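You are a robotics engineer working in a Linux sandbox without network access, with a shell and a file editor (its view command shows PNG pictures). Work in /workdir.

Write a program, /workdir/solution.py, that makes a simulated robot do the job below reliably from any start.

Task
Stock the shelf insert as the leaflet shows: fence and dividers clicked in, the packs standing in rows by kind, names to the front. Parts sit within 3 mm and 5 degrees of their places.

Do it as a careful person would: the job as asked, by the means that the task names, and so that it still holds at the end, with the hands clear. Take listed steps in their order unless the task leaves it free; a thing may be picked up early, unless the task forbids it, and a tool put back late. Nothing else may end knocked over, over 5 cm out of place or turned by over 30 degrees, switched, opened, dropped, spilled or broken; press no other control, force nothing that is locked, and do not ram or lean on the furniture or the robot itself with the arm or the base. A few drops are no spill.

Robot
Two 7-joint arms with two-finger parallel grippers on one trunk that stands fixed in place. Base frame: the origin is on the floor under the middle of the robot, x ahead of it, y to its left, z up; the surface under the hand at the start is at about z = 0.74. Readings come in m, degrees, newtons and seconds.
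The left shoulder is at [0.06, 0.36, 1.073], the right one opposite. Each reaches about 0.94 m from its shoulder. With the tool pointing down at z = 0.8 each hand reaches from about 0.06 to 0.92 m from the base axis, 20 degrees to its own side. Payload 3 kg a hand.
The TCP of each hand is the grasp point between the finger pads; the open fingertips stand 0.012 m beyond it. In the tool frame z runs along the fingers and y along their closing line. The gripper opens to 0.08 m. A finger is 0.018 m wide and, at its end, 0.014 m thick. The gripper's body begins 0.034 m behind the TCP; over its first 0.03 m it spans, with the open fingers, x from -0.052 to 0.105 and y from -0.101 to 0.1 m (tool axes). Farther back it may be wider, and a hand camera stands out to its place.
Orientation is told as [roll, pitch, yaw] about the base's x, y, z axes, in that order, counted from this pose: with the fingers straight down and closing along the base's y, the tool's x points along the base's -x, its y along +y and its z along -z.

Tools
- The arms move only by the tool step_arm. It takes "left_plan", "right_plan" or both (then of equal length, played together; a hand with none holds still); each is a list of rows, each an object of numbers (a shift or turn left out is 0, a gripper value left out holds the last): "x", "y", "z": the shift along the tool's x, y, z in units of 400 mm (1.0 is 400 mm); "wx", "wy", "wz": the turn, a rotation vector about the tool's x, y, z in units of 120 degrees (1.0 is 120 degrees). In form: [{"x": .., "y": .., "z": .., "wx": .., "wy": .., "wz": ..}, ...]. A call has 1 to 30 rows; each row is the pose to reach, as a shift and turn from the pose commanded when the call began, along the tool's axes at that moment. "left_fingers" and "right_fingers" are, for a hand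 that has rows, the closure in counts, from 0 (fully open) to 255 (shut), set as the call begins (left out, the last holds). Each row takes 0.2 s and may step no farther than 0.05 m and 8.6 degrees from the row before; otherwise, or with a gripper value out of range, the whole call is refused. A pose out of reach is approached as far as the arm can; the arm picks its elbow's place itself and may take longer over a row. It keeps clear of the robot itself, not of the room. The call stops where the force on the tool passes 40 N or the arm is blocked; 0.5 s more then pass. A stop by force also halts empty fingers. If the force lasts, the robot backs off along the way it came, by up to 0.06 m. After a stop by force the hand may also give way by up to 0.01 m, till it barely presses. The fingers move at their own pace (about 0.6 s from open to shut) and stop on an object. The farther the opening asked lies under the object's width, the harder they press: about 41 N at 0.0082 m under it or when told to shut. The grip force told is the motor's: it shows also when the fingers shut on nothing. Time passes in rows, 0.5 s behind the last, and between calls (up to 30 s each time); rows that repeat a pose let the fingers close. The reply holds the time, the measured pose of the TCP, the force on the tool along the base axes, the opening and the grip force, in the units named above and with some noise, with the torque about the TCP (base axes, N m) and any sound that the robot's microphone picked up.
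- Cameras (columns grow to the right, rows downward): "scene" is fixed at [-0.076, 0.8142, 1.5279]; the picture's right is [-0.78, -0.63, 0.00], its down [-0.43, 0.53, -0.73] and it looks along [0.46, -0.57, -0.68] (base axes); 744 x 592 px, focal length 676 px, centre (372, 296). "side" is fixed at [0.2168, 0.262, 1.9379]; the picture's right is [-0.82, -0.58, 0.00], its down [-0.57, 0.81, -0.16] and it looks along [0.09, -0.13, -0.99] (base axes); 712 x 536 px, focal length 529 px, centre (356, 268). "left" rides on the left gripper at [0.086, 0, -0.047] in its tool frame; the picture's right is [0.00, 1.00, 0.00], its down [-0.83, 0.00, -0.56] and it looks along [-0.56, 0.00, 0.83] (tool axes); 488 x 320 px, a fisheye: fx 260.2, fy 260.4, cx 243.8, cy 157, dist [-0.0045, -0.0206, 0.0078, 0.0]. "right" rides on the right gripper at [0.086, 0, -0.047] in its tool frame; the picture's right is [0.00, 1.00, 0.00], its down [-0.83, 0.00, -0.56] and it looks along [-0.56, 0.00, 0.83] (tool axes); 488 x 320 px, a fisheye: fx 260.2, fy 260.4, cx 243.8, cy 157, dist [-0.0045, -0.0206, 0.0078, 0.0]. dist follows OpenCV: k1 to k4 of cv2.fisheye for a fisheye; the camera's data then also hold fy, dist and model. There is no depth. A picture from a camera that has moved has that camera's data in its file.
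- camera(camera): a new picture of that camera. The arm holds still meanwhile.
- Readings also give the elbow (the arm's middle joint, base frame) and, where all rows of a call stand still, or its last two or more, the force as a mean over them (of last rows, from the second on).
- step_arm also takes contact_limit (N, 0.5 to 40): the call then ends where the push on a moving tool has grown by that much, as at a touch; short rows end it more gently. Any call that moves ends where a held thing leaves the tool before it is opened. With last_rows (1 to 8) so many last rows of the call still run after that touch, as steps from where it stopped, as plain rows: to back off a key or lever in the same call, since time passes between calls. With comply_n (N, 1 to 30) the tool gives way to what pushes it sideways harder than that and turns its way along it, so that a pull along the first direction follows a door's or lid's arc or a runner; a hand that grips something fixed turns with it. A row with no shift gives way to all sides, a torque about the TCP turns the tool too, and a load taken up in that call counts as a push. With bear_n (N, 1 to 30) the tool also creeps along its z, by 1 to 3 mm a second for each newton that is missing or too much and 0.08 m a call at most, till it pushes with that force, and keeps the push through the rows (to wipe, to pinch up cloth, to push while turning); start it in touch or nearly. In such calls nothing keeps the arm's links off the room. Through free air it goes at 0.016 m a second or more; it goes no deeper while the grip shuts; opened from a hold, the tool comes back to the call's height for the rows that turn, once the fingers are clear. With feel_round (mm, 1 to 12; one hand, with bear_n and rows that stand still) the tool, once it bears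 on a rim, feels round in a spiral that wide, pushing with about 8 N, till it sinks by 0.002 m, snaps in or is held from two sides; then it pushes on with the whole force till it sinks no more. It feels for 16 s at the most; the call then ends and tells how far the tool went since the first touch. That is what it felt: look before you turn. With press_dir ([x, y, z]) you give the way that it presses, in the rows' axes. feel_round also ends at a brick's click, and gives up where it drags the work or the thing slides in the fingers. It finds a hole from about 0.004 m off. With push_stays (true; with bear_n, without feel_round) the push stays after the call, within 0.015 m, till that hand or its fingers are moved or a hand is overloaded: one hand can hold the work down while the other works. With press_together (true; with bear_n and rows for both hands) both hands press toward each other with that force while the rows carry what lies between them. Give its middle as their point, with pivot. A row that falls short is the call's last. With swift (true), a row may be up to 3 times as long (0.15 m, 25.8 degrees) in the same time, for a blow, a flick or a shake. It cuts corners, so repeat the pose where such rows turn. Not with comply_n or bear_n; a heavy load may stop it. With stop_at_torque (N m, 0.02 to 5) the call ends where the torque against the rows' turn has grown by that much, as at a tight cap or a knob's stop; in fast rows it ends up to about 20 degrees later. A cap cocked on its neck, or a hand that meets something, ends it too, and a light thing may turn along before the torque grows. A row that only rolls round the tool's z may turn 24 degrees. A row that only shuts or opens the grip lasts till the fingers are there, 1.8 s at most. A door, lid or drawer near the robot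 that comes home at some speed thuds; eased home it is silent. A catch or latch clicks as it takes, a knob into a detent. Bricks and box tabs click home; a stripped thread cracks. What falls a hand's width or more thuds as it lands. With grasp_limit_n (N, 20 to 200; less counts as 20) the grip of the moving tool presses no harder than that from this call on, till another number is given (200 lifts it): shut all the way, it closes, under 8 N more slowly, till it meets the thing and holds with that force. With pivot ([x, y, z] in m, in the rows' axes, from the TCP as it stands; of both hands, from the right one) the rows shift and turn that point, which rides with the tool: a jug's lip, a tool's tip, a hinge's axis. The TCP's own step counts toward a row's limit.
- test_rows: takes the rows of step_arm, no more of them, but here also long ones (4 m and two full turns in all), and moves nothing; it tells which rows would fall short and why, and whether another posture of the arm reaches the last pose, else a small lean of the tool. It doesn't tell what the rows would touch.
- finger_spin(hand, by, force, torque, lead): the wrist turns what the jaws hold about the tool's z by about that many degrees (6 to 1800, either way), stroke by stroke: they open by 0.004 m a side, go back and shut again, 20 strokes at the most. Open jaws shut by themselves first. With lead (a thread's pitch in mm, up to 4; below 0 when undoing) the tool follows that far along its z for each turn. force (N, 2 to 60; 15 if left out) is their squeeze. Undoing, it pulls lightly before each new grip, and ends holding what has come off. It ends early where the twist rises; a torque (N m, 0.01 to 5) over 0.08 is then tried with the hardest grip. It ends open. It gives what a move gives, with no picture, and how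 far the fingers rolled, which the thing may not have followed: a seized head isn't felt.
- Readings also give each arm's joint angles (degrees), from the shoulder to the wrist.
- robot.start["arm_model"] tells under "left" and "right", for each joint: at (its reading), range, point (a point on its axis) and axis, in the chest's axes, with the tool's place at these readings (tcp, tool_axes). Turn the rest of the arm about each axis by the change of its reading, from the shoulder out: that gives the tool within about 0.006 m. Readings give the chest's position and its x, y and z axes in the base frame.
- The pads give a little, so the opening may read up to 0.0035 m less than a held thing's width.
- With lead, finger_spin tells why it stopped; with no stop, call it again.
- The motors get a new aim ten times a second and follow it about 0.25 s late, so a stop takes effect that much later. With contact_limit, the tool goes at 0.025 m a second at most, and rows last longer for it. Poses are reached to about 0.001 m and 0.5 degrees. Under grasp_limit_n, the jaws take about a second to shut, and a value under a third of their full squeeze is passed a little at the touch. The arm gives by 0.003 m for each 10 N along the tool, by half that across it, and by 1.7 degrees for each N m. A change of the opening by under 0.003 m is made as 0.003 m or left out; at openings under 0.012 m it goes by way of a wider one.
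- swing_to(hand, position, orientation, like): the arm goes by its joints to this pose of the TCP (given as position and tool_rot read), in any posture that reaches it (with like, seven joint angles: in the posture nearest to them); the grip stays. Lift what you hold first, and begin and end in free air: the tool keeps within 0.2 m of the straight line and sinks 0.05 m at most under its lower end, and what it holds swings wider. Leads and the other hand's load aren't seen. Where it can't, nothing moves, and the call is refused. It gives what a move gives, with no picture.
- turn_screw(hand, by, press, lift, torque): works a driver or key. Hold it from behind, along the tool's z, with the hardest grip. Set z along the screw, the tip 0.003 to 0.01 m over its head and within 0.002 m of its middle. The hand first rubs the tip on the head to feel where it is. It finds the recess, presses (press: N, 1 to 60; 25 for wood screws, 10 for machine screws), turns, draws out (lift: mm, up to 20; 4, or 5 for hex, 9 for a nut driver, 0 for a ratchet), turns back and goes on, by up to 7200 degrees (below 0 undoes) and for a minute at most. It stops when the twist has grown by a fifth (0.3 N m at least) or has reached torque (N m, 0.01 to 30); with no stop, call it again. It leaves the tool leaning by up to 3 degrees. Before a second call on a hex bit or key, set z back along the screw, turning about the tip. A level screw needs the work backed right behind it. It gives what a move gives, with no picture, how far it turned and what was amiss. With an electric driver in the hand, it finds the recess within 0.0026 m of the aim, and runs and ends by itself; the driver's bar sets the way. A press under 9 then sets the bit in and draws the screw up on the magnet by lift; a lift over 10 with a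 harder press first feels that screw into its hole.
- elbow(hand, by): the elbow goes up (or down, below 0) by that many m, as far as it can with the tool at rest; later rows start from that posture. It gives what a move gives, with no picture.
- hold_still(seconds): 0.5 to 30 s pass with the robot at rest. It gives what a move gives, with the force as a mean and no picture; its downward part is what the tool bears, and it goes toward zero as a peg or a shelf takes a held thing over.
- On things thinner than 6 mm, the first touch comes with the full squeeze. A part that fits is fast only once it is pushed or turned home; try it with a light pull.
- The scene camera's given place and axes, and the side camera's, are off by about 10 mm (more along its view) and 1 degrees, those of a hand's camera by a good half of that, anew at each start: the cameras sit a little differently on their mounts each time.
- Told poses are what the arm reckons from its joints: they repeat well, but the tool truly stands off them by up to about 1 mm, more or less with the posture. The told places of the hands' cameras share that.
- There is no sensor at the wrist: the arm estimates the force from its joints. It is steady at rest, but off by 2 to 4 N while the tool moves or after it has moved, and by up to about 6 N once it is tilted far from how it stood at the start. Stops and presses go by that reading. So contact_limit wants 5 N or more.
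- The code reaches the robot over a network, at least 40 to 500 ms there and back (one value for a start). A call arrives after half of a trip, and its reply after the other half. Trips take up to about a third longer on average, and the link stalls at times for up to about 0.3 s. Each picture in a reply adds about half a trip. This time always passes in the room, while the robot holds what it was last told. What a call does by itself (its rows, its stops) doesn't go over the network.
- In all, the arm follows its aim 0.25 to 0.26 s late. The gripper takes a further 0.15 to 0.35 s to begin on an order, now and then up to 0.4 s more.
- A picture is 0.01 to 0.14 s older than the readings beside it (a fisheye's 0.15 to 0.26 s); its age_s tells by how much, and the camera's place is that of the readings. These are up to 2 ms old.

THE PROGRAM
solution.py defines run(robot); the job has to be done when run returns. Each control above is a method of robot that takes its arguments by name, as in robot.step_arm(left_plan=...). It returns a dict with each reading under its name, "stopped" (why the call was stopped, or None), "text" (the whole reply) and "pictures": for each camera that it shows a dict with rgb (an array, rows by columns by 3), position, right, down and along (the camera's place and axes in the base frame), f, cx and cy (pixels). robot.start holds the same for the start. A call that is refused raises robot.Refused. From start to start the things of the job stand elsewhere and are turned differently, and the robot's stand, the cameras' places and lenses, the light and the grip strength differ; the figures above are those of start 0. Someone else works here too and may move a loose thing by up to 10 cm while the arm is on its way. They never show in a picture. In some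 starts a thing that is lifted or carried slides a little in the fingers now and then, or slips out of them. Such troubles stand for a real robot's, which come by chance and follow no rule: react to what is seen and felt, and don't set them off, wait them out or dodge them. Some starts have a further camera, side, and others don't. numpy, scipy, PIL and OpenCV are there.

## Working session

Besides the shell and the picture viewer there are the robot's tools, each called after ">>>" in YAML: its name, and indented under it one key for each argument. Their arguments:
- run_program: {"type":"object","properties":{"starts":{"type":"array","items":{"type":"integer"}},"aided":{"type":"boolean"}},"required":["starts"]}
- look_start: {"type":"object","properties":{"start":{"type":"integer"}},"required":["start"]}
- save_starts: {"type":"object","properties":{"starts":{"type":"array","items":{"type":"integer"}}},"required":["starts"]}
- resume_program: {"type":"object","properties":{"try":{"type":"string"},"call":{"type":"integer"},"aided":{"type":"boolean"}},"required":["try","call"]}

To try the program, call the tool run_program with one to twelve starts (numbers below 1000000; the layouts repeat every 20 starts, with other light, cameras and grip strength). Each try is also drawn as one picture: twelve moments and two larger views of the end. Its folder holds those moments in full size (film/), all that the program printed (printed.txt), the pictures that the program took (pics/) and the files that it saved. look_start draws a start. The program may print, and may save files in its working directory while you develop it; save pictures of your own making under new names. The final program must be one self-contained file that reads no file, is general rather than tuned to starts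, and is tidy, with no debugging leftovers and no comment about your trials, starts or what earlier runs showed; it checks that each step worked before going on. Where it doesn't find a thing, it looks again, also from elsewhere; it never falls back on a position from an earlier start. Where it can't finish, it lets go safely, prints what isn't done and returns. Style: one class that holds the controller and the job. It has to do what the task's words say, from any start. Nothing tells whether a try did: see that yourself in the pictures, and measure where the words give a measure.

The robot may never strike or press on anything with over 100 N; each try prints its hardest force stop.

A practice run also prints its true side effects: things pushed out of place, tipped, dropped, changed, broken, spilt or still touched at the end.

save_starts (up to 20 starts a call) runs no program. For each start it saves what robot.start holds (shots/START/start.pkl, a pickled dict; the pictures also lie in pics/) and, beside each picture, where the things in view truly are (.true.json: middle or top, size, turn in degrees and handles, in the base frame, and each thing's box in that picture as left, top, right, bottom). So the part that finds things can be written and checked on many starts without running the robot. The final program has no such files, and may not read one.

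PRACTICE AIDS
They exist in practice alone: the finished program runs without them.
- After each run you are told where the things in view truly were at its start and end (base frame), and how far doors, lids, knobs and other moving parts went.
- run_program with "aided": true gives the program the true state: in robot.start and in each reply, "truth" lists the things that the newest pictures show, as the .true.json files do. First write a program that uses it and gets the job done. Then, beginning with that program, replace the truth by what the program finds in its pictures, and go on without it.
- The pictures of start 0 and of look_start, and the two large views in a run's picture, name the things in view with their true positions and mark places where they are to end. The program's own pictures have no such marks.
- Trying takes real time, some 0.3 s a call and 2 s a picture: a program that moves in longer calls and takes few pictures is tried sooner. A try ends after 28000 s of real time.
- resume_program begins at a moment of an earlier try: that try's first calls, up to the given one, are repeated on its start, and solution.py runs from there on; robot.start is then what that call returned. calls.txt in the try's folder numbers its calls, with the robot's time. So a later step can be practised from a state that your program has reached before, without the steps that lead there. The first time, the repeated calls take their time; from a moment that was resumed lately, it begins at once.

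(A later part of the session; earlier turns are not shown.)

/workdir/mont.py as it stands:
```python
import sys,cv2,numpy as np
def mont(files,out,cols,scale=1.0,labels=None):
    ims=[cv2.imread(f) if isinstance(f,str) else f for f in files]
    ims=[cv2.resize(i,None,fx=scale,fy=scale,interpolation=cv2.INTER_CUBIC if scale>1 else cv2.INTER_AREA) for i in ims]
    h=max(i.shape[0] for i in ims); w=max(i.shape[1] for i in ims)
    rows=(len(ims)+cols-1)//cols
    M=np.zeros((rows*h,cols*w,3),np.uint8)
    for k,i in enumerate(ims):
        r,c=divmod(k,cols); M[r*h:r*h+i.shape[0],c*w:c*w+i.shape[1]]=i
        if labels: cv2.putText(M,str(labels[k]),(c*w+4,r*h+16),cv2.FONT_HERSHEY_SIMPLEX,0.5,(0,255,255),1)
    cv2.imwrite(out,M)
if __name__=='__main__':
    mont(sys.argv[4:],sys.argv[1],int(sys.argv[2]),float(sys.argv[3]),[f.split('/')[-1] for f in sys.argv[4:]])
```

```bash
cd /workdir && cat src/f_job.py
```

```text
    # ------------------------------------------------------------------ handling

    def confirm(self, thing, views, new):
        """Measure a thing in the views.  Raises if the new ones among them show that it, or another, is gone."""
        if not self.recheck(new) or not self.remeasure(thing, views):
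            raise RuntimeError('something is not where it was')

    def examine(self, thing, least=1):
        """Look closely at a thing, at least so many times: where it is and which way it faces.  Gives the views."""
        hand, point = self.nearer(thing.pose[:3, 3]), thing.pose[:3, 3]
        length = thing.pose[:2, 0 if abs(thing.pose[2, 0]) < 0.8 else 2]
        across, views, seen_from = np.degrees(np.arctan2(length[1], length[0])) + 90, [], []
        tilts = (42, 30) if thing.kind in LANES and not self.in_insert(thing.pose) else (20, 32)
        for turns in (0, 180), (180, 0, 145, -145, 35, -35), (90, -90, 55, -55, 125, -125), (-90, 90, -55, 55):
            poses = [self.facing(point, 0.15 + 1.1 * thing.model.radius + more, tilt, across + turn)
                     for more, tilt, turn in product((0, 0.06), tilts, turns)]
            poses = [pose for pose in poses if all(pose[:2, 1] @ other[:2, 1] < 0.9 for other in seen_from)]
            new = self.look_from(hand, sorted(poses, key=lambda pose: self.strain(hand, pose) > 0.85))
            if not new:
                continue
            views, seen_from = views + new, seen_from + [self.tool(hand)]
            self.confirm(thing, views, new)
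            upright = thing.pose[2, 2] > 0.99
            margin = self.orient(thing, views, upright)
            self.log('examine', thing.kind, thing.marks, margin, self.truth_error(thing, self.in_insert(thing.pose)))
            if margin > 0.025 and len(views) >= max(least, 1 if upright and thing.kind in LANES else 2):
                thing.margin = 0.03
                break
        return views

    def feel(self, hand, pose, step=0.02):
        """Go toward a pose nearby until something is in the way.  Gives the distance that is left."""
        for _ in range(2):
            self.move(hand, pose, step, contact_limit=8)
            left = np.linalg.norm(self.between(self.tool(hand), pose)[:3])
            if left < 0.003:
                break
        return left

    def withdraw(self, hand):
        self.move(hand, self.tool(hand) @ self.pose((0, 0, -HOVER)))

    def enclose(self, hand, pose, tight):
        """Bring the open fingers around a thing.  If they are hardly wider than it, they feel for it from above."""
        for shift in (0, 0.0008, -0.0008, 0.0016, -0.0016, 0.0024, -0.0024) if tight else (0,):
            aim = pose @ self.pose((0, shift, 0))
            self.move(hand, self.raised(aim, 0.034) if tight else aim @ self.pose((0, 0, -0.036)))
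            if self.feel(hand, aim) < 0.003:
                return True
            self.log('short', shift, self.between(self.tool(hand), pose)[:3].round(4), self.reading[hand + '_force'], self.reading[hand + '_moment'])
        return False

    def pick(self, thing, plan, views):
        """Take a thing as planned, from where it rests or from the other hand, after a last look at it."""
        hand, grip, planned, giver = plan.hand, plan.grip, thing.pose, self.held and self.held.hand
        opening = grip.openings[hand]
        self.travel(hand, thing.pose @ grip.taken @ self.pose((0, 0, -HOVER)), **self.jaws(hand, opening))
        view = self.look(hand)
        if giver:
            self.explain([view], thing)
            if not self.measure(thing, [view]).sure:
                thing.pose = planned
        else:
            self.confirm(thing, [view], [view])
            if np.linalg.norm(self.between(planned, thing.pose)[:3]) > 0.012:
                raise RuntimeError(f'the {thing.kind} has moved')
            self.confirm(thing, [view] + views, [])
        self.log('hover', thing.marks, self.truth_error(thing), (self.between(planned, thing.pose) * np.repeat((1000, 57.3), 3)).round(1))
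        blocked = not self.enclose(hand, thing.pose @ grip.taken, opening < grip.width + 0.004)
        if not blocked:
            self.set_jaws(hand, 0, grasp_limit_n=30 if thing.kind in LANES else 200)
        if blocked or not max(0.001, grip.width - 0.005) < self.opening(hand) < grip.width + 0.007:
            self.log('width', self.opening(hand))
            self.set_jaws(hand, opening)
            self.withdraw(hand)
            raise RuntimeError(f'the fingers did not take the {thing.kind}')
        if giver:
            self.set_jaws(giver, thing.grip.openings[giver])
        else:
            thing.taken_from = thing.pose
        self.log('took', self.opening(hand))
        thing.hand, thing.width, thing.grip, thing.slides = hand, self.opening(hand), grip, 0
        self.held, self.inspected = thing, False
        if giver:
            self.withdraw(giver)
            self.park(giver)

    def aim(self, goal):
        """The tool pose at which to let go of the held thing at a goal."""
        pose = self.release_pose(self.held, self.held.grip, goal)
        if pose is None:
            raise RuntimeError(f'there is no room to set the {self.held.kind} down')
        return pose

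    def click_in(self, goal):
        """Lower the held fence or divider into its groove and press it home.  A divider comes from the front."""
        thing, hand = self.held, self.held.hand
        self.move(hand, self.raised(self.aim(goal), 0.045))
        self.anchor([self.look(hand)])
        self.log('held', self.truth_error(thing, True))
        seat, forward = self.aim(goal), -self.insert.pose[:3, 1] * 0.004 * (thing.kind == 'divider')
        for along, across in SEARCH:
            pose = self.nudged(seat, (*(self.insert.pose @ goal)[:3, :2] @ (along, across), 0, 0, 0))
            above = self.nudged(pose, (*forward, 0, 0, 0))
            self.move(hand, self.raised(above, 0.038))
            self.heard = ''
            if self.move(hand, self.raised(above, 0.012), 0.004, contact_limit=7):
                self.move(hand, self.raised(pose, 0.011), 0.002)
                self.move(hand, self.raised(pose, -0.002), 0.003, contact_limit=7)
            height = self.tool(hand)[2, 3] - seat[2, 3]
            self.log('touch', along, across, round(height, 4), self.reading[hand + '_force'], self.truth_error(self.held, True))
            if height < 0.009:
                self.move(hand, self.raised(pose, -0.014), 0.002, contact_limit=28)
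                self.log('press', self.reading[hand + '_force'], 'snap' in self.heard, round(self.tool(hand)[2, 3] - seat[2, 3], 4))
                if 'snap' in self.heard:
                    thing.clicked = True
                    return
        raise RuntimeError(f'the {thing.kind} does not click in')

    def put(self, goal, final=False):
        """Carry the held thing to a goal, set it down there and check how it stands."""
        thing, hand, pose = self.held, self.held.hand, self.aim(goal)
        stations = self.way(hand, self.here(hand), pose, thing, thing.grip.pose)
        self.drive(hand, stations[:-1] or stations, 0.03)
        if final and thing.kind in BLADES:
            self.click_in(goal)
        else:
            if self.feel(hand, self.raised(pose, 0.004)) > 0.008:
                self.last_seen, self.searched = pose[:3, 3], False
                raise RuntimeError(f'something is in the way of the {thing.kind}')
            self.move(hand, pose if final else self.raised(pose, -0.002), 0.002, contact_limit=8)
            self.log('down', round(self.tool(hand)[2, 3] - pose[2, 3], 4))
        self.held, thing.pose = None, self.insert.pose @ goal
        self.set_jaws(hand, thing.grip.width + RELEASE)
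        self.withdraw(hand)
        view = self.look(hand)
        if thing.clicked:
            self.anchor([view])
        else:
            self.remeasure(thing, [view])
        self.log('PUT', thing.kind, thing.marks, np.round(self.miss(thing, goal), 4), self.truth_error(thing, True), self.truth_miss(thing, goal))

    def put_aside(self):
        """Set the held thing down on a free part of the table, upright or as it was taken."""
        thing, hand = self.held, self.held.hand
        self.use(hand)
        goals = self.spare_places(thing, hand, np.eye(4))
        if thing.taken_from[2, 2] < 0.99:
            goals += self.spare_places(thing, hand, thing.taken_from)
        goals.sort(key=lambda goal: goal[1] + self.random.uniform(0, self.setbacks)
                   + self.effort(hand, self.insert.pose @ goal[0] @ thing.grip.pose))
        for goal, _ in goals[:30]:
            pose = self.release_pose(thing, thing.grip, goal)
            if pose is not None and self.reaches(hand, self.way(hand, self.here(hand), pose, thing, thing.grip.pose)):
                return self.put(goal)
        self.put(np.linalg.inv(self.insert.pose) @ thing.taken_from)

    def hand_over(self, thing, plan, views):
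        """Stand a thing up by passing it from one hand to the other."""
        self.pick(thing, plan, views)
        self.drive(plan.hand, self.way(plan.hand, self.here(plan.hand), plan.air @ plan.grip.pose, thing, plan.grip.pose), 0.03)
        onward = self.plan_aside(thing, np.eye(4), [self.other(plan.hand)])
        if not onward:
            raise RuntimeError(f'the other hand cannot take the {thing.kind}')
        self.pick(thing, onward, [])
        self.put(onward.goal)

    def slide(self, thing, plan):
        """Move a thing over what it rests on, with the fingertips pressed on it."""
        hand, way = plan.hand, self.between(plan.start, plan.end)
        thing.slides += 1
        self.travel(hand, self.raised(plan.start, 0.012), **self.jaws(hand, SLIDING_GAP))
        self.move(hand, self.raised(plan.start, -0.012), 0.002, contact_limit=7)
        height = self.tool(hand)[2, 3] - plan.start[2, 3]
        self.log('slide', (way * np.repeat((1000, 57.3), 3)).round(1), round(height, 4), self.reading[hand + '_force'])
        if abs(height) > 0.005:
            self.withdraw(hand)
            raise RuntimeError(f'the {thing.kind} does not lie as it seemed to')
        end = self.nudged(plan.end, (*self.unit(way[:2]) * LOST_MOTION, height - PRESS, 0, 0, 0))
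        self.move(hand, self.raised(plan.start, height - PRESS), max(0.0012, np.linalg.norm(way[:2]) / 12),
                  [end, end, self.raised(end, 0.009)])
        thing.pose = plan.end @ np.linalg.inv(plan.start) @ thing.pose
        self.withdraw(hand)
        self.remeasure(thing, [self.look(hand)])
        self.log('SLID', thing.marks, self.truth_error(thing), *([np.round(self.miss(thing, place), 4), self.truth_miss(thing, place)] if (place := self.place_of(thing)) is not None else []))

    # ------------------------------------------------------------------ the job

    def get_bearings(self):
        """Survey the table, calibrate both cameras on the insert and find everything else."""
        self.mount = dict.fromkeys(SIDES, np.eye(4))
        views = {'left': self.survey('left')}
        self.find_table(views['left'])
        insert = self.find_insert('left', views['left'])
        for hand, side in SIDES.items():
            views[hand] = views.get(hand) or self.survey(hand)
            for distance, tilt, yaw in ORBIT:
                views[hand] += self.look_from(hand, [self.facing(insert.pose[:3, 3] + (-0.02, 0, 0.01), distance, tilt, yaw * side)])
        poses = {}
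        for hand in SIDES:
            share = self.calibrate(hand, views[hand], insert)
            self.log('calibrated', share, self.truth_error(insert))
            if share < 0.65:
                raise RuntimeError('the insert was not found')
            poses[hand] = insert.pose
        self.footing = {hand: insert.pose @ np.linalg.inv(poses[hand]) for hand in SIDES}
        views, self.things = views['left'] + views['right'], [insert]
        self.find_table(views)
        self.find_leaflet(views)
        self.search(views)
        self.searched = not any(map(self.missing, COUNTS))

    def next_thing(self):
        """What to handle next: whatever is amiss in the insert, else a thing of the kind whose turn it is."""
        waiting = [thing for thing in self.loose() if self.place_of(thing, EXACTLY) is None and thing.slides < 5]
        amiss = [thing for thing in waiting if self.in_insert(thing.pose)]
        if amiss:
            return max(amiss, key=lambda thing: thing.pose[2, 3] + (self.place_of(thing) is None))
        for kind in filter(self.open_places, STEPS):
            goal = (self.insert.pose @ self.open_places(kind)[0])[:3, 3]
            return min((thing for thing in waiting if thing.kind == kind), default=None, key=lambda thing: (
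                thing.pose[2, 2] < 0.99, thing.tries, np.linalg.norm(thing.pose[:3, 3] - goal)))
        return None

    def stock(self, thing):
        """Bring a thing to its place or, failing that, a step nearer to it."""
        self.log('==', thing.kind, thing.pose[:3, 3].round(3), self.reading['time'], 'pic', self.n)
        thing.tries += 1
        views = self.examine(thing, 2 if self.in_insert(thing.pose) else 1)
        if (place := self.place_of(thing)) is not None:
            if self.place_of(thing, EXACTLY) is None:
                if not (plan := self.plan_slide(thing, self.insert.pose @ place)):
                    thing.slides += 1
                    raise RuntimeError(f'there is no room to set the {thing.kind} right')
                self.slide(thing, plan)
            return
        plan = self.plan_final(thing) or self.plan_aside(thing, np.eye(4))
        if not plan:
            for hand in SIDES:
                self.park(hand)
            plan = self.plan_final(thing) or self.plan_aside(thing, np.eye(4))
        if not plan and thing.pose[2, 2] < 0.99:
            if handover := self.plan_handover(thing):
                return self.hand_over(thing, handover, views)
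            if (rest := self.settled(thing)) is not None:
                plan = self.plan_aside(thing, rest)
                if not plan and (drag := self.plan_drag(thing)):
                    return self.slide(thing, drag)
        if not plan:
            return self.make_room(thing)
        self.pick(thing, plan, [view for view in views if view.hand == plan.hand or thing.kind not in LANES])
        self.put(plan.goal, plan.final)

    def make_room(self, thing):
        """Move a neighbour away from a thing that the hands cannot get at."""
        for other in sorted(self.loose(), key=lambda other: np.linalg.norm((other.pose - thing.pose)[:2, 3])):
            if (other is not thing and other.pose[2, 2] > 0.99 and not self.in_insert(other.pose)
                    and np.linalg.norm((other.pose - thing.pose)[:2, 3]) < thing.model.radius + 0.15):
                views = self.examine(other)
                if plan := self.plan_aside(other, np.eye(4), shun=thing.pose[:3, 3]):
                    self.pick(other, plan, views)
                    return self.put(plan.goal)
        raise RuntimeError(f'there is no way to take the {thing.kind}')

    def inspect(self):
        """Look at the stocked insert and measure everything in it once more."""
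        views = []
        for kind in LANES:
            point = (self.insert.pose @ self.places(kind)[COUNTS[kind] // 2])[:3, 3]
            views += self.look_around(self.nearer(point), point, 0.26)
        self.anchor(views)
        for thing in self.loose():
            before = thing.pose
            if self.remeasure(thing, self.best_views(views, thing.pose[:3, 3] + (0, 0, 0.03), 4)):
                self.log('final', thing.kind, thing.marks, (self.between(before, thing.pose)[:2] * 1000).round(1), self.truth_error(thing, True), self.place_of(thing, EXACTLY) is not None)

    def recover(self):
        """After a trouble: get the hands clear and set down what is held."""
        self.check_grip()
        for hand in SIDES:
            if hand not in self.parked and not (self.held and self.held.hand == hand) and self.tool(hand)[2, 3] < SAFE_Z + 0.03:
                self.withdraw(hand)
        if self.held:
            self.put_aside()

    def advance(self):
        """Take the next step of the job.  Tells whether there was one left."""
        if not self.things:
            self.get_bearings()
        elif not self.searched:
            self.find_all()
        elif thing := self.next_thing():
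            self.stock(thing)
            self.setbacks = 0
        elif any(map(self.open_places, STEPS)):
            self.setbacks, self.searched = self.setbacks + 3, False
        elif not self.inspected:
            self.inspect()
            self.inspected = True
        else:
            return False
        return True

    def let_go(self):
        """Lower what is still held until it rests on something, and leave it there."""
        if thing := self.held:
            lowest = self.apply(thing.pose, thing.model.corners)[:, 2].min()
            self.feel(thing.hand, self.raised(self.tool(thing.hand), TABLE_Z - lowest))
            self.held = None
            self.set_jaws(thing.hand, thing.grip.width + RELEASE)
            self.withdraw(thing.hand)

    def attempt(self, action, *arguments):
        """Carry out an action.  Gives what it gives, or the trouble that cut it short."""
        try:
            return action(*arguments)
        except (RuntimeError, self.robot.Refused) as trouble:
            print(f'Trouble: {trouble}.')
            self.log('TROUBLE', str(trouble)[:110], self.reading['time'], 'pic', self.n)
            self.setbacks += 1
            return trouble

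    def run(self):
        outcome = True
        for _ in range(ROUNDS):
            outcome = self.attempt(self.recover if isinstance(outcome, Exception) else self.advance)
            if outcome is False or self.setbacks > 9:
                break
        self.attempt(self.let_go)
        for hand in SIDES:
            self.attempt(self.park, hand)
        for kind in STEPS:
            done = sum(thing.kind == kind and self.place_of(thing, ALLOWED) is not None for thing in self.things)
            print(f'{kind}: {done} of {COUNTS[kind]} in place' + ('.' if done == COUNTS[kind] else '; the rest is not done.'))


def run(robot):
    Stocker(robot).run()
```

```bash
cd /workdir && sed -n 74,122p src/e_plan.py; cat dbg.py; cat xd.py; cat mk.sh lg.sh ed.py
```

```text
                if found.seen and found.gain > 0.35 * found.shown and found.mark > 0.3 and self.missing(kind):
                    self.things.append(thing)

    def find_all(self):
        """Look for the things whose places are not known: near where one was last seen, then everywhere."""
        point, views = np.r_[self.last_seen[:2], TABLE_Z + 0.03], []
        hand = self.nearer(point)
        sources = [lambda: self.look_around(hand, point, 0.3), lambda: self.survey(hand),
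                   lambda: self.survey(self.other(hand))]
        for source in sources:
            views += source()
            if np.linalg.norm(point - self.insert.pose[:3, 3]) < 0.25:
                self.anchor(self.best_views(views, self.insert.pose[:3, 3], 4))
            self.recheck(views)
            for thing in self.loose():
                if np.linalg.norm(thing.pose[:3, 3] - point) < 0.16:
                    self.remeasure(thing, self.best_views(views, thing.pose[:3, 3], 4))
            self.find_in_lanes(views)
            self.search(views, source is sources[-1])
            if not any(map(self.missing, COUNTS)):
                break
        self.searched = True

    # ------------------------------------------------------------------ places

    def places(self, kind):
        """Where the things of a kind belong, in the insert's axes, from the front to the back."""
        height = self.models[kind].high[2]
        if kind == 'fence':
            return [self.pose((0, -0.0915, GROOVE + height))]
        if kind == 'divider':
            return [self.pose((x, 0.019, GROOVE + height), (0, 0, 90)) for x in (-0.057, 0.057)]
        x, pitch = LANES[kind]
        return [self.pose((x, 0.0153 + (row - (COUNTS[kind] - 1) / 2) * pitch, FLOOR + height))
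                for row in range(COUNTS[kind])]

    def likenesses(self, kind, place):
        """The poses in which a thing fills a place: fence and dividers fit either way round."""
        return [place @ self.pose(turn=(0, 0, turn)) for turn in ((0,) if kind in LANES else (0, 180))]

    def miss(self, thing, place):
        """By how many m and degrees a thing misses a place."""
        steps = [self.between(thing.pose, self.insert.pose @ pose) for pose in self.likenesses(thing.kind, place)]
        return np.linalg.norm(steps[0][:3]), np.degrees(min(np.linalg.norm(step[3:]) for step in steps))

    def place_of(self, thing, tolerance=NEARLY):
        """The place that a thing fills, or None."""
        if thing.kind in LANES or thing.clicked:
            for place in self.places(thing.kind):


# ======== development additions
import pickle, traceback, time as _time
KIND={'small day pack':'day','small night pack':'night','slim liner carton':'liner','front fence':'fence','lane divider':'divider','shelf insert':'insert'}
def _fmt(x):
    if isinstance(x,np.ndarray): return '['+' '.join(_fmt(v) for v in x.tolist())+']'
    if isinstance(x,(tuple,list)): return '('+' '.join(_fmt(v) for v in x)+')'
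    if isinstance(x,(float,np.floating)): return '%.4g'%x
    return str(x)
class Spy:
    def __init__(s,r,o): s.r=r; s.o=o; s.start=r.start; s.Refused=r.Refused
    def __getattr__(s,n):
        f=getattr(s.r,n)
        def g(**k):
            s.o.calls+=1; rep=f(**k)
            if 'truth' in rep: s.o.see_truth(rep['truth'])
            if 'thud' in rep.get('text',''): s.o.log('THUD',rep.get('time'))
            return rep
        return g
class Dev(Stocker):
    def __init__(s,robot):
        s.T=[]; s.fresh=[]; s.lines=open('log.txt','w'); s.shots=[]; s.n=0; s.calls=0; s.states={}
        super().__init__(Spy(robot,s)); s.see_truth(robot.start.get('truth',[]))
    def see_truth(s,tr):
        s.fresh=[t for t in tr if t['name'] in KIND]
        for t in s.fresh:
            if t['name']=='shelf insert': s.TI=t
    def log(s,*a): print(*map(_fmt,a),file=s.lines,flush=True)
    def log2(s,*a):
        if not a[2] and a[4][2]>.25 or s.reading['time']>200: s.log(' guess',*a)
    def look(s,hand):
        v=super().look(hand); s.n+=1
        s.shots.append(dict(hand=hand,pic=v.lens,tool=s.tool(hand),other=(s.tool(s.other(hand)),s.opening(s.other(hand))),width=s.opening(hand),truth=s.fresh,time=s.reading['time'],things=[(t.kind,t.pose.copy(),t is s.held) for t in s.things],mount=s.mount[hand].copy(),footing=s.footing[hand]))
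        return v
    KEEP=('mount','balance','table','things','last_seen','parked','searched','inspected','setbacks','TI','footing')
    def advance(s):
        for t in s.things: t.model=None
        s.states[s.calls]=pickle.dumps({k:getattr(s,k) for k in s.KEEP if hasattr(s,k)})
        for t in s.things: t.model=s.models[t.kind]
        s.log('call',s.calls); return super().advance()
    def restore(s,run,call):
        s.__dict__.update(pickle.loads(pickle.load(open(f'/workdir/runs/{run}/states.pkl','rb'))[call])); s.calls=call
        for t in s.things: t.model=s.models[t.kind]
    def tr(s,thing):
        c=[t for t in s.fresh if KIND[t['name']]==thing.kind]
        return min(c,key=lambda t:np.linalg.norm(t['centre']-thing.pose[:3,3])) if c else None
    def truth_error(s,thing,rel=False):
        t=s.tr(thing)
        if t is None: return ''
        d=thing.pose[:3,3]-t['centre']
        if rel: d[:2]-=s.insert.pose[:2,3]-s.TI['centre'][:2]
        if thing.kind=='insert': d[2]=0
        y=np.degrees(np.arctan2(thing.pose[1,0],thing.pose[0,0]))-t['yaw']-90*(thing.kind=='divider'); m=360 if thing.kind in LANES else 180
        return 'err'+_fmt(np.r_[d*1000,(y+m/2)%m-m/2].round(1))+('tilt%s'%t['tilt'] if t['tilt'] else '')
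    def truth_miss(s,thing,goal):
        t=s.tr(thing)
        if t is None: return ''
        g=(s.pose((*s.TI['centre'][:2],.74),(0,0,s.TI['yaw']))@goal)[:3,3]
        return 'TRUE'+_fmt(np.r_[(t['centre']-g)*1000,t['yaw'],t['tilt']].round(1))
def print(*a,**k):
    if 'file' in k or not (str(a[0]).startswith('Trouble') or str(a[0]).endswith('in place.')): __import__('builtins').print(*a,**k)
def run(robot):
    s=Dev(robot); import os; s.log(os.getcwd()); t0=_time.process_time()
    try: (experiment(s) if 'experiment' in globals() else s.run())
    except BaseException: s.log(traceback.format_exc()); print(traceback.format_exc()[-200:])
    s.log('end',s.reading['time'],s.n,_time.process_time()-t0); pickle.dump(s.shots,open('shots.pkl','wb')); pickle.dump(s.states,open('states.pkl','wb'))
def topple(s,t,roll):
    views=s.examine(t); plan=s.plan_aside(t,np.eye(4)); s.pick(t,plan,views); hand=plan.hand
    pose=s.aim(plan.goal); s.drive(hand,s.way(hand,s.here(hand),s.raised(pose,.12),t,t.grip.pose),.03)
    tilted=max((pose@s.pose(turn=(r,0,0)) for r in(roll,-roll)),key=lambda p:-s.effort(hand,p)); tilted[2,3]=.74+.085
    s.move(hand,s.raised(tilted,.08)); s.move(hand,tilted); s.held=None; s.set_jaws(hand,.08); s.forget(t); s.withdraw(hand); s.move(hand,s.raised(s.tool(hand),.08))
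def experiment(s):
    n=int(__import__('os').getcwd().split('start')[1])
    if n<2000: return s.run()
    s.get_bearings(); order=['day','divider','night','liner','fence']; order=order[n%5:]+order[:n%5]
    for kind in order[:4]:
        s.log('#### topple',kind)
        t=max([t for t in s.loose() if t.kind==kind and t.pose[2,2]>.99],key=lambda t:min(np.linalg.norm((o.pose-t.pose)[:2,3]) for o in s.but(t))-abs(t.pose[0,3]-.5))
        out=s.attempt(topple,s,t,55); s.setbacks=0
        s.next_thing=lambda:next((t for t in s.loose() if t.pose[2,2]<.99),None)
        for k in range(9):
            if not isinstance(out,Exception) and s.searched and not s.next_thing(): break
            out=s.attempt(s.recover if isinstance(out,Exception) else s.advance)
        else:
            s.log('#### FAILED',kind); print('failed',kind); s.attempt(s.let_go)
            for t in s.loose():
                if t.pose[2,2]<.99: t.clicked=True
#!/bin/bash
cd /workdir; cat src/*.py dbg.py $1 > solution.py; python -c "import solution"
#!/bin/bash
# lg.sh run [regex] : compact log
grep -E "${2:-^(==|PUT|slide|SLID|TROUBLE|no |GONE|UNSEEN|THUD|short|width|end|final|touch|####|handover|anchor)}" runs/$1/log.txt | sed -E 's/^(PUT [a-z]+|SLID|final [a-z]+) \([^)]*\)/\1/' | cut -c1-${3:-130}
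def sub(p,a,b,n=1):
    s=open(p).read(); assert s.count(a)>=1,(p,a); open(p,'w').write(s.replace(a,b))
def cut(p,a,b,new):
    s=open(p).read(); i=s.index(a); j=s.index(b,i) if b else len(s); open(p,'w').write(s[:i]+new+s[j:])
A,B,C,D,E,F=['src/%s.py'%n for n in('a_head','b_geom','c_see','d_arm','e_plan','f_job')]
```

```bash
cd /workdir && for s in 2000 2001; do echo "#### $s"; ./lg.sh 018_start$s '' 190 | head -90; done
```

```text
#### 2000
#### topple day
== divider [0.443 0.266 0.745] 171.7 pic 35
no plan False 0
no plan False 0
no handover 0
no plan False 2040
PUT day [0.0004 0.746] err[-1.2 -0.4 0.5 -0.7] TRUE[0.6 0.3 -0.5 -60 0]
== divider [0.443 0.267 0.745] 225.2 pic 40
no plan False 0
no plan False 0
handover left 5.94 1 0.006 0.0053 [(0 1 0) (0.08 -0.015 -0.023)] [(0.866 0 -0.5) (-0.042 0 0.024)] [0.59 -0.71 -0.38] [-0.16 0.36 -0.92]
PUT divider [0.0031 0.1297] err[1.3 -1.5 0 -0.1] TRUE[1 -0.6 -0 -120 0]
#### topple divider
== divider [0.648 -0.312 0.745] 368.9 pic 51
no plan False 7296
no plan False 7296
no handover 0
PUT liner [0.0019 0.3991] err[-1.1 0.2 0 0.4] TRUE[0.1 1.2 -0 -90 0]
== divider [0.646 -0.313 0.744] 424 pic 56
no plan False 7320
no plan False 7320
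no handover 0
PUT day [0.0026 0.1235] err[-1.3 0.8 0.5 0.1] TRUE[-0.3 1.2 -0.5 -150 0]
== divider [0.646 -0.313 0.745] 470.1 pic 61
no plan False 7272
no plan False 7272
no handover 0
PUT divider [0.0005 0.0347] err[0.4 1.2 0 0] TRUE[0.1 -0.6 -0 -120 0]
== divider [0.646 -0.313 0.743] 517.6 pic 67
no plan False 7296
no plan False 7296
no handover 0
PUT divider [0.0004 0.2981] err[0.5 0.5 0 -0.3] TRUE[0.1 -0.6 -0 -120 0]
== divider [0.646 -0.312 0.744] 561 pic 73
no plan False 7320
no plan False 7320
no handover 0
PUT divider [0.0018 0.1273] err[-0.1 1.4 0 0.1] TRUE[2.1 -1.6 -0 -120 0]
== divider [0.646 -0.312 0.744] 604.5 pic 79
no plan False 7320
no plan False 7320
no handover 0
PUT divider [0.0012 0.0696] err[0.1 0.5 0 0.1] TRUE[1.1 0.4 -0 -120 0]
== divider [0.646 -0.312 0.744] 648.1 pic 85
no plan False 7320
no plan False 7320
no handover 0
PUT divider [0.0014 0.2237] err[0.6 1 0 0.2] TRUE[1.1 -0.6 -0 -120 0]
== divider [0.646 -0.312 0.744] 691.3 pic 91
no plan False 7272
no plan False 7272
no handover 0
PUT divider [0.0007 0.0512] err[-0.2 1 0 -0.1] TRUE[1.1 -0.6 -0 -120 0]
#### FAILED divider
#### topple night
UNSEEN night [0.313 -0.242 0.78] [0.0589] [0.6853]
#### topple liner
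end 942.8 123 176.8
#### 2001
#### topple divider
THUD 162.6
GONE divider [0.342 -0.088 0.817] (-0.39 0.32 0.26 0.44 0 0.3)
GONE divider [0.357 -0.454 0.847] (-0.37 0.37 0.28 0.29 0 0.3)
GONE divider [0.357 -0.457 0.846] (-0.38 0.35 0.28 0.3 0 0.3)
GONE divider [0.363 0.457 0.855] (-0.44 0.31 0.17 0.28 0 0.3)
GONE divider [0.364 0.452 0.861] (-0.42 0.33 0.17 0.26 0 0.33)
#### topple night
== divider [0.228 -0.374 0.809] 355.9 pic 73
no plan False 0
no plan False 0
handover left 9.71 2 0.004 0.011 [(-0.966 0 0.259) (0.101 0 -0.011)] [(-0.707 -0 -0.707) (-0.037 0 0.023)] [-0.17 -0.54 -0.83] [0.27 0.36 -0.89]
GONE divider [0.221 -0.371 0.808] (-0.33 0.37 0 0.02 0 0.33)
TROUBLE something is not where it was 392.4 pic 76
GONE divider [0.275 0.288 0.87] (0.02 0.72 0 0.65 0 0.3)
GONE divider [0.279 0.03 0.867] (0.04 0.74 0 0.35 0 0.33)
GONE divider [0.264 -0.055 0.839] (0 0.7 0 0.46 0 0.33)
GONE divider [0.22 -0.435 0.81] (0.03 0.73 0 0.57 0 0.33)
GONE divider [0.301 -0.377 0.86] (-0.32 0.39 0 0.62 0 0.33)
#### topple liner
UNSEEN divider [0.535 -0.212 0.766] [0.2402] [0.1605]
TROUBLE something is not where it was 501.1 pic 96
anchor 1 0.79 [0.65 0.52 -0.07] err[2 0.6 0 -0]
anchor 1 0.89 [-0.27 -0.34 0.07] err[1.7 0.3 0 0]
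anchor 1 0.88 [-0.4 0.12 0.07] err[1.3 0.4 0 0.1]
GONE divider [0.266 -0.147 0.921] (-0.12 0.58 0 0.41 0 0.33)
GONE divider [0.297 -0.031 0.838] (-0.05 0.65 0 0.49 0 0.33)
GONE divider [0.293 -0.043 0.781] (-0.28 0.42 0 0.62 0 0.3)
GONE divider [0.336 -0.068 0.838] (-0.19 0.51 0 0.57 0 0.33)
GONE divider [0.313 -0.246 0.868] (-0.23 0.47 0 0.7 0 0.33)
#### topple fence
GONE divider [0.288 0.017 0.887] (0.12 0.82 0 0.37 0 0.3)
GONE divider [0.337 -0.059 0.838] (-0.28 0.42 0.14 0.5 0 0.3)
GONE divider [0.345 -0.469 0.875] (-0.34 0.37 0 0.28 0 0.3)
GONE divider [0.346 -0.469 0.862] (-0.4 0.34 0.28 0.31 0 0.33)
GONE divider [0.342 -0.469 0.872] (-0.33 0.38 0.05 0.29 0 0.33)
end 711.7 137 142.1
```

```bash
cd /workdir && for s in 2002 2003; do echo "#### $s"; ./lg.sh 018_start$s '' 150 | grep -v '^GONE' | head -70; done; grep -n -B6 -A6 THUD runs/018_start2001/log.txt | cut -c1-200 | head -40
```

```text
#### 2002
#### topple night
#### topple liner
UNSEEN liner [0.491 -0.473 0.774] [0.03226] [0.425]
TROUBLE something is not where it was 177.1 pic 37
#### topple fence
THUD 238.6
TROUBLE the fence slipped out of the fingers 238.6 pic 43
#### topple day
THUD 337
TROUBLE the day slipped out of the fingers 337 pic 64
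UNSEEN night [0.717 -0.545 0.78] [0.3272] [0.1289]
== day [0.489 0.458 0.757] 423.1 pic 83
no plan False 3672
no plan False 3672
no handover 780
PUT day [0.0002 0.0605] err[-1.9 0.2 0 -0.2]tilt90 TRUE[2 -0.3 -0 -75 90]
== day [0.525 0.567 0.757] 488.7 pic 89
no plan False 2376
no plan False 2376
handover left 5.32 0 0.079 0.018 [(0.259 -0.966 0) (-0.027 0.011 -0)] [(-0.866 -0 -0.5) (0.033 0 0.019)] [-0.42 -0.41 -0.81] [0.82 0.44 -0.37]
TROUBLE row 1 steps farther than a row can; nothing moved 554.7 pic 93
TROUBLE there is no room to set the day down 554.7 pic 93
TROUBLE there is no room to set the day down 554.7 pic 93
TROUBLE something is in the way of the day 562.8 pic 93
TROUBLE there is no room to set the day down 562.8 pic 93
TROUBLE there is no room to set the day down 562.8 pic 93
#### FAILED day
end 575.1 93 108.1
#### 2003
#### topple liner
#### topple fence
== fence [0.712 -0.306 0.76] 253.8 pic 41
width 0
TROUBLE the fingers did not take the fence 282.9 pic 44
== fence [0.715 -0.307 0.757] 284.4 pic 44
short 0 [-0.0092 -0.0002 -0.0291] (-0.2 0.5 -1.4) (-0.27 0.14 0.02)
width 0.0221
TROUBLE the fingers did not take the fence 306.4 pic 47
== fence [0.717 -0.301 0.753] 307.5 pic 47
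short 0 [-0.0119 0.0001 -0.0496] (0.3 0.3 -2.1) (0.09 0.21 0.14)
width 0.0225
TROUBLE the fingers did not take the fence 331.6 pic 50
== fence [0.718 -0.304 0.742] 332.7 pic 50
no plan True 0
no plan False 0
no plan True 0
no plan False 0
handover right 6.74 0 0.006 0.0053 [(0 1 0) (-0 -0.015 -0.015)] [(-0.866 -0 -0.5) (0.088 0 0.016)] [0.7 0.58 -0.42] [-0.25 -0.35 -0.9]
PUT fence [0.0031 0.5036] err[-0.4 0.8 0 -0.5] TRUE[1.8 -2.3 -0 180 0]
#### topple day
#### topple divider
UNSEEN day [0.407 0.336 0.78] [0.2948] [0.4008]
TROUBLE something is not where it was 546 pic 63
end 567.6 66 108.9
5-#### topple divider
6-examine divider (0.85 0.9 0.98 0.24 0 0) inf err[0.9 -0.7 0 0.2]
7-examine divider (0.85 0.89 0.99 0.45 0 0) inf err[0.6 -0.7 0 0.2]
8-plan left -0.05 0 0.004 0.011 [0 0 0.027] [0 0 -1] [(0 0 -1) (0.687 0.608 0.793)]
9-hover (0.87 0.91 1 0.59 0 0) err[0.6 -0.5 0 0] [-0 0.2 0 0 0 -0.1]
10-took 0.0034
11:THUD 162.6
12-call 96
13- guess divider False False [0.363 0.459 0.859] (-0.35 0.4 0.15 0.35 0 0.3) 0.07
14- guess divider False False [0.277 -0.005 0.889] (0.26 0.96 0 0.3 0 0.33) 0.07
15- guess divider False False [0.306 0.027 0.901] (0.22 0.92 0 0.27 0 0.33) 0.06
16- guess divider False False [0.285 -0.001 0.908] (0.22 0.92 0 0.26 0 0.33) 0.06
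17- guess divider False False [0.262 0.378 0.862] (0 0.7 0 0.39 0 0.33) 0.05
```

View /workdir/runs/018_start2000/film.png

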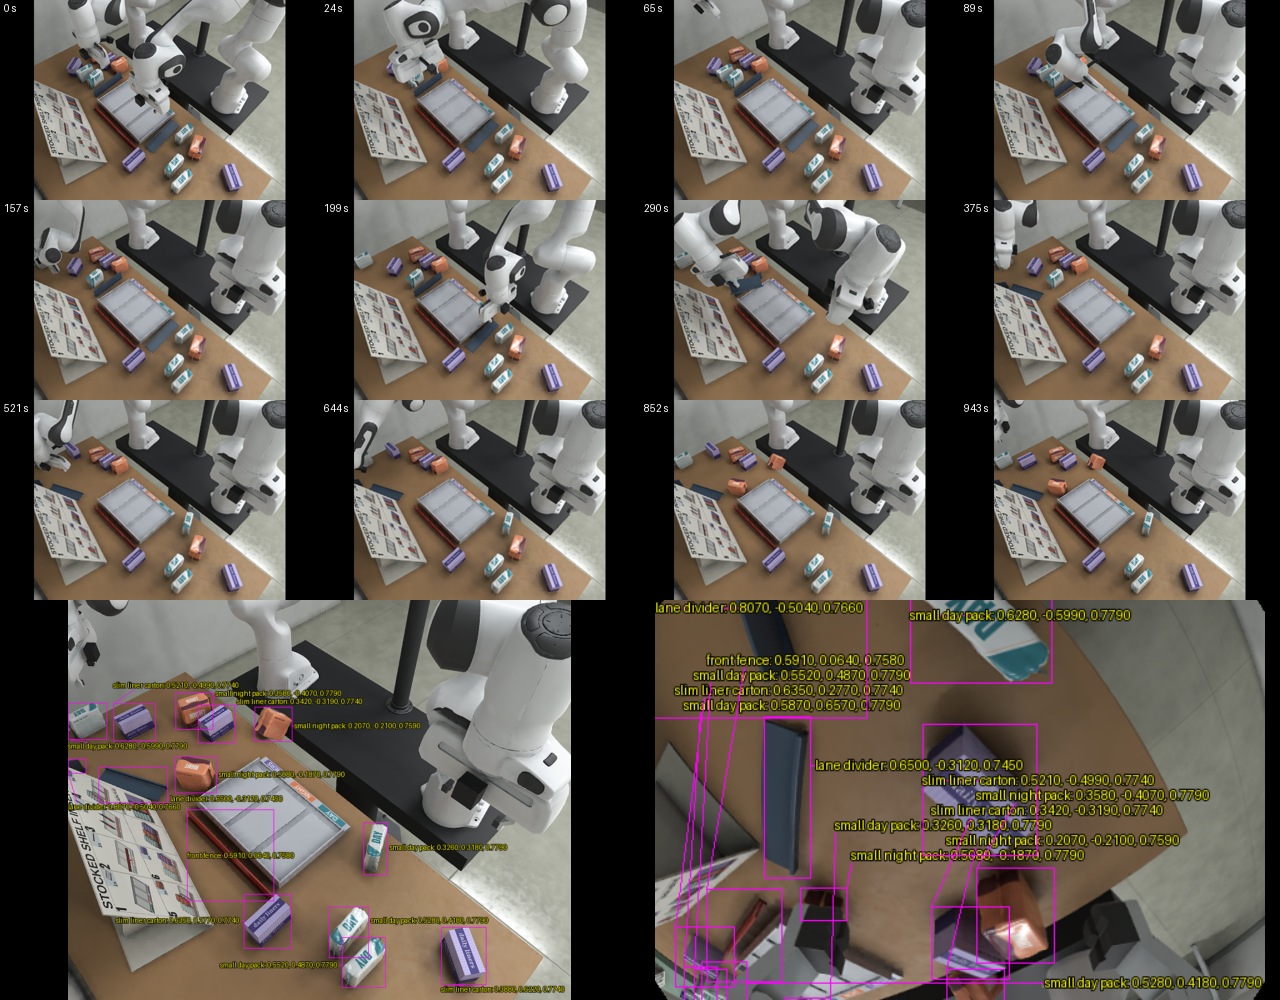

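```bash
cd /workdir && grep -n -A14 '^== divider \[0.646 -0.313 0.744\] 424' runs/018_start2000/log.txt | cut -c1-220; echo; grep -n -A22 '^== day \[0.525' runs/018_start2002/log.txt | cut -c1-220; echo; grep -n -A32 '^#### topple fence' runs/018_start2003/log.txt | cut -c1-200; cat rp.py
```

```text
71:== divider [0.646 -0.313 0.744] 424 pic 56
72-examine divider (0.89 0.92 0.95 0.39 0 0.3) inf err[-4.4 -0.3 -0.6 -0.4]tilt97
73-examine divider (0.89 0.92 0.96 0.78 0 0.3) inf err[-4.4 -0.6 -0.4 -0.4]tilt97
74-no plan False 7320
75-no plan False 7320
76-no handover 0
77-examine day (0.88 0.9 0.61 0.45 1.01 0 0.93) 0.1639 err[-0.2 1.9 0.5 0.3]
78-plan right -0.46 3 0.034 0.026 [0 0 0.025] [0 0 -1] [(0 0 -1) (0.325 0.317 0.805)]
79-hover (0.87 0.9 0.53 0.77 0.9 0 0.94) err[-1.6 1.9 0.5 -1.1] [-1.4 -0 0 0 0 -1.5]
80-took 0.0347
81-down -0.0009
82-PUT day (0.89 0.92 0.58 0.31 0.89 0.03 0.92) [0.0026 0.1235] err[-1.3 0.8 0.5 0.1] TRUE[-0.3 1.2 -0.5 -150 0]
83-call 247
84-== divider [0.646 -0.313 0.745] 470.1 pic 61
85-examine divider (0.88 0.91 0.95 0.38 0 0.3) inf err[-4.3 -1.1 -0.9 -0.1]tilt97

69:== day [0.525 0.567 0.757] 488.7 pic 89
70-examine day (0.93 0.94 0.75 0.34 0.82 0) 0.02363 err[-1.9 -0.4 0 -0.3]tilt90
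71-examine day (0.94 0.96 0.72 0.64 0.86 0) 0.03802 err[-1.6 -0.6 0 -0.6]tilt90
72-no plan False 2376
73-no plan False 2376
74-handover left 5.32 0 0.079 0.018 [(0.259 -0.966 0) (-0.027 0.011 -0)] [(-0.866 -0 -0.5) (0.033 0 0.019)] [-0.42 -0.41 -0.81] [0.82 0.44 -0.37]
75-hover (0.94 0.96 0.65 0.98 0.83 0) err[-1.9 -0.5 0 -0.5]tilt90 [-0.2 0.1 0 -0 -0 0.1]
76-took 0.0783
77-plan right 5.29 0 0.034 0.018 [0.035 0 0.035] [0.91 0.2 -0.36] [(0.612 0.354 -0.707) (0.515 -0.631 0.815)]
78-hover (0.27 0.78 0.17 0.34 -0.2 0.33) err[-1.1 -0.1 1.3 0.6]tilt80 [0 0 0 0 0 0]
79-took 0.0345
80-TROUBLE row 1 steps farther than a row can; nothing moved 554.7 pic 93
81-TROUBLE there is no room to set the day down 554.7 pic 93
82-TROUBLE there is no room to set the day down 554.7 pic 93
83-TROUBLE something is in the way of the day 562.8 pic 93
84-TROUBLE there is no room to set the day down 562.8 pic 93
85-TROUBLE there is no room to set the day down 562.8 pic 93
86-#### FAILED day
87-end 575.1 93 108.1

15:#### topple fence
16-examine fence (0.9 0.91 1 0.22 0 0) inf err[-1.5 0.9 0 0.3]
17-examine fence (0.82 0.85 1 0.42 0 0) inf err[-1.9 -0 0 0.4]
18-plan right -0.54 0 0.004 0.016 [0 0 0.014] [0 0 -1] [(0 0 -1) (0.694 -0.303 0.772)]
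19-hover (0.81 0.83 0.99 0.57 -0 0) err[-1.9 -0.3 0 0.2] [-0.1 -0.2 0 0 0 -0.2]
20-took 0.0036
21-call 124
22- guess fence True False [0.712 -0.307 0.761] (0.83 0.86 0.61 0.72 0 0.33) 0.4
23- guess fence True True [0.712 -0.306 0.76] (0.85 0.88 0.63 0.72 0 0.33) 0.38
24-call 133
25-== fence [0.712 -0.306 0.76] 253.8 pic 41
26-examine fence (0.84 0.88 0.88 0.29 -0 0.3) inf err[-5.2 -1.6 14.5 0.5]tilt101
27-examine fence (0.86 0.89 0.55 0.44 0 0.3) inf err[-4.6 -2.2 12.9 0.6]tilt101
28-plan right 1.23 0 0.004 0.016 [0 0 0.014] [-0.18 -0.02 -0.98] [(0 0 -1) (0.341 0.05 0.78)]
29-hover (0.87 0.9 0.51 0.68 -0 0.33) err[-4.5 -1.6 12.5 0.4]tilt101 [0.1 0.6 -0.4 -0.4 -0 -0.1]
30-width 0
31-TROUBLE the fingers did not take the fence 282.9 pic 44
32-call 148
33-== fence [0.715 -0.307 0.757] 284.4 pic 44
34-examine fence (0.88 0.91 0.86 0.29 -0 0.3) inf err[-4.5 -3.5 13.3 0.7]tilt101
35-examine fence (0.89 0.92 0.66 0.46 0 0.3) inf err[-4.3 -1.4 12 0.5]tilt101
36-plan right 1.49 0 0.004 0.016 [0 0 0.014] [-0.32 -0.04 -0.95] [(0 0 -1) (0.341 0.05 0.78)]
37-hover (0.84 0.88 0.47 0.85 -0 0.33) err[-2.2 4 8.2 0.5]tilt101 [2.1 5.4 -3.8 -2.3 19.2 -0]
38-short 0 [-0.0092 -0.0002 -0.0291] (-0.2 0.5 -1.4) (-0.27 0.14 0.02)
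39-width 0.0221
40-TROUBLE the fingers did not take the fence 306.4 pic 47
41-call 164
42-== fence [0.717 -0.301 0.753] 307.5 pic 47
43-examine fence (0.92 0.94 0.88 0.22 -0 0.33) inf err[0.7 -0.9 -3.6 1]tilt101
44-examine fence (0.88 0.91 0.56 0.45 0 0.33) inf err[-4.6 -2.4 12.8 0.6]tilt101
45-plan right 1.41 0 0.004 0.016 [0 0 0.014] [-0.19 -0.02 -0.98] [(0 0 -1) (0.341 0.05 0.78)]
46-hover (0.92 0.93 0.75 0.9 -0 0.33) err[-0.9 0.6 -2.7 0.4]tilt101 [3.7 3 -15.5 -5 45.1 -0.1]
47-short 0 [-0.0119 0.0001 -0.0496] (0.3 0.3 -2.1) (0.09 0.21 0.14)
from dev import *
from mont import mont
class R0:
    start={}
def load(run):
    s=Stocker(R0()); s.log=s.log2=lambda *a:None; s.table=np.array([[.25,-.7],[1,.7]]); S=pickle.load(open(f'runs/{run}/shots.pkl','rb'))
    for h in M.SIDES:
        x=[x for x in S if x['hand']==h]; s.develop(h,x[0]["pic"],[]); s.mount[h]=x[-1]['mount']; s.footing[h]=x[-1].get('footing',np.eye(4))
    return s,S
def at(s,S,i,truth=False):
    x=S[i]; v=s.develop(x["hand"],x["pic"],s.hand_parts(x["tool"],x["width"])+(s.hand_parts(*x["other"]) if "other" in x else [])); s.held=None
    s.things=[NS(kind=k,model=s.models[k],pose=p.copy(),held=h,margin=0,clicked=False) for k,p,h in x['things']]
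    for t in s.things:
        if t.held: s.held=t; t.hand=x['hand']; t.grip=np.linalg.inv(t.pose)@x['tool']
    return v
def wire(s,v,things,sc=2,reach=3):
    im=cv2.resize(v.rgb.clip(0,255).astype('u1')[...,::-1],None,fx=sc,fy=sc,interpolation=cv2.INTER_CUBIC)
    for t in things:
        P,a,ac,n=s.match_edges(t,v,reach)
        for q,r in zip(s.pixels(v,s.apply(t.pose,P)),a):
            cv2.circle(im,tuple(np.int32((q+.5)*sc)),1,(0,255,0),-1); cv2.line(im,tuple(np.int32((q+.5)*sc)),tuple(np.int32((r+.5)*sc)),(0,0,255),1)
    return im
if __name__=='__main__':
    s,S=load(sys.argv[1]); ims=[]; idx=[int(a) for a in sys.argv[2:]]
    for i in idx: v=at(s,S,i); ims.append(wire(s,v,s.things,1.5))
    mont(ims,'v/m.png',2,labels=idx)
```

```bash
cd /workdir && tail -n 130 runs/018_start2002/calls.txt | cut -c1-150 | grep -v test_rows | tail -32; tail -n 130 runs/018_start2002/calls.txt | grep -c test_rows; cat dev.py | head -40
```

```text
274 488.8 s camera
276 493.3 s step_arm
277 493.4 s camera
280 498.9 s step_arm
281 499.0 s camera
282 504.6 s step_arm
283 506.2 s swing_to
285 514.9 s step_arm
286 515.0 s camera
287 516.5 s step_arm
288 518.7 s step_arm
289 520.6 s step_arm
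290 521.6 s step_arm
291 527.8 s step_arm
293 536.2 s step_arm
294 537.2 s step_arm
295 537.3 s camera
296 538.5 s step_arm
297 540.8 s step_arm
298 542.7 s step_arm
299 543.7 s step_arm
300 545.2 s step_arm
301 546.6 s step_arm
302 552.6 s step_arm
303 553.9 s step_arm
304 554.7 s step_arm
315 561.2 s step_arm
316 562.0 s step_arm
317 562.8 s step_arm
327 572.5 s step_arm
328 573.7 s step_arm
329 575.1 s step_arm
33
import glob,pickle,numpy as np,cv2,time
from types import SimpleNamespace as NS
src=''.join(open(f).read() for f in sorted(glob.glob('/workdir/src/*.py')))
import os,tempfile; _d=tempfile.mkdtemp(); open(_d+'/sol_dev.py','w').write(src)
import sys; sys.path.insert(0,_d)
import sol_dev as M
from sol_dev import Stocker,Rotation
KIND={'small day pack':'day','small night pack':'night','slim liner carton':'liner','front fence':'fence','lane divider':'divider','shelf insert':'insert','shelf insert leaflet':'leaflet'}
def true_pose(t):
    k=KIND[t['name']]; c=list(t['centre']); P=Stocker.pose
    if k=='insert': c[2]=.74
    if k=='leaflet': return P(c,(0,0,t['yaw']))@P((0,-0.02,0))
    if k=='divider':
        return P(c,(0,0,t['yaw']))@P(turn=(0,t['tilt'],0))@P(turn=(0,0,90))
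    if k in('day','night') and t['tilt']==0 and c[2]<.78: c[2]=.7795
    return P(c,(0,0,t['yaw']))
def blank():
    s=Stocker.__new__(Stocker); s.random=np.random.default_rng(0)
    s.models={k:s.build_model(v,M.PRINTS.get(k,()),k=='leaflet') for k,v in M.SHAPES.items()}
    s.palette=np.float32(list(M.COLOURS.values())); s.mount={h:np.eye(4) for h in M.SIDES}; s.balance={}
    s.table=np.array([[.24,-.8],[1,.8]]); s.things=[]
    return s
def mkview(s,sh):
    T=np.eye(4); T[:3,:3]=sh['pose'][1]; T[:3,3]=sh['pose'][0]
    p=sh['pic']; told=np.eye(4); told[:3]=np.array([p['right'],p['down'],p['along'],p['position']]).T
    C=np.eye(4); a=np.radians(34.18); C[:3]=np.array([[0,1,0],[-np.cos(a),0,-np.sin(a)],[-np.sin(a),0,np.cos(a)],[.086,0,-.047]]).T
    v=s.develop(sh['hand'],p,told@np.linalg.inv(C),sh.get('width',0.08)); v.sh=sh; v.T=T; return v
def thing(s,t): return NS(kind=KIND[t['name']],model=s.models[KIND[t['name']]],pose=true_pose(t))
def draw(s,v,things,sc=2):
    im=cv2.resize(v.rgb.clip(0,255).astype('u1')[...,::-1],None,fx=sc,fy=sc,interpolation=cv2.INTER_CUBIC)
    for t in things:
        P,at,ac,n=s.match_edges(t,v,2)
        for q in s.pixels(v,s.apply(t.pose,P)): cv2.circle(im,tuple(np.int32((q+.5)*sc)),1,(0,255,0),-1)
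    return im
RUNS=['009_start%d'%i for i in(11,6,7,0,1,28,30,36,38)]
```

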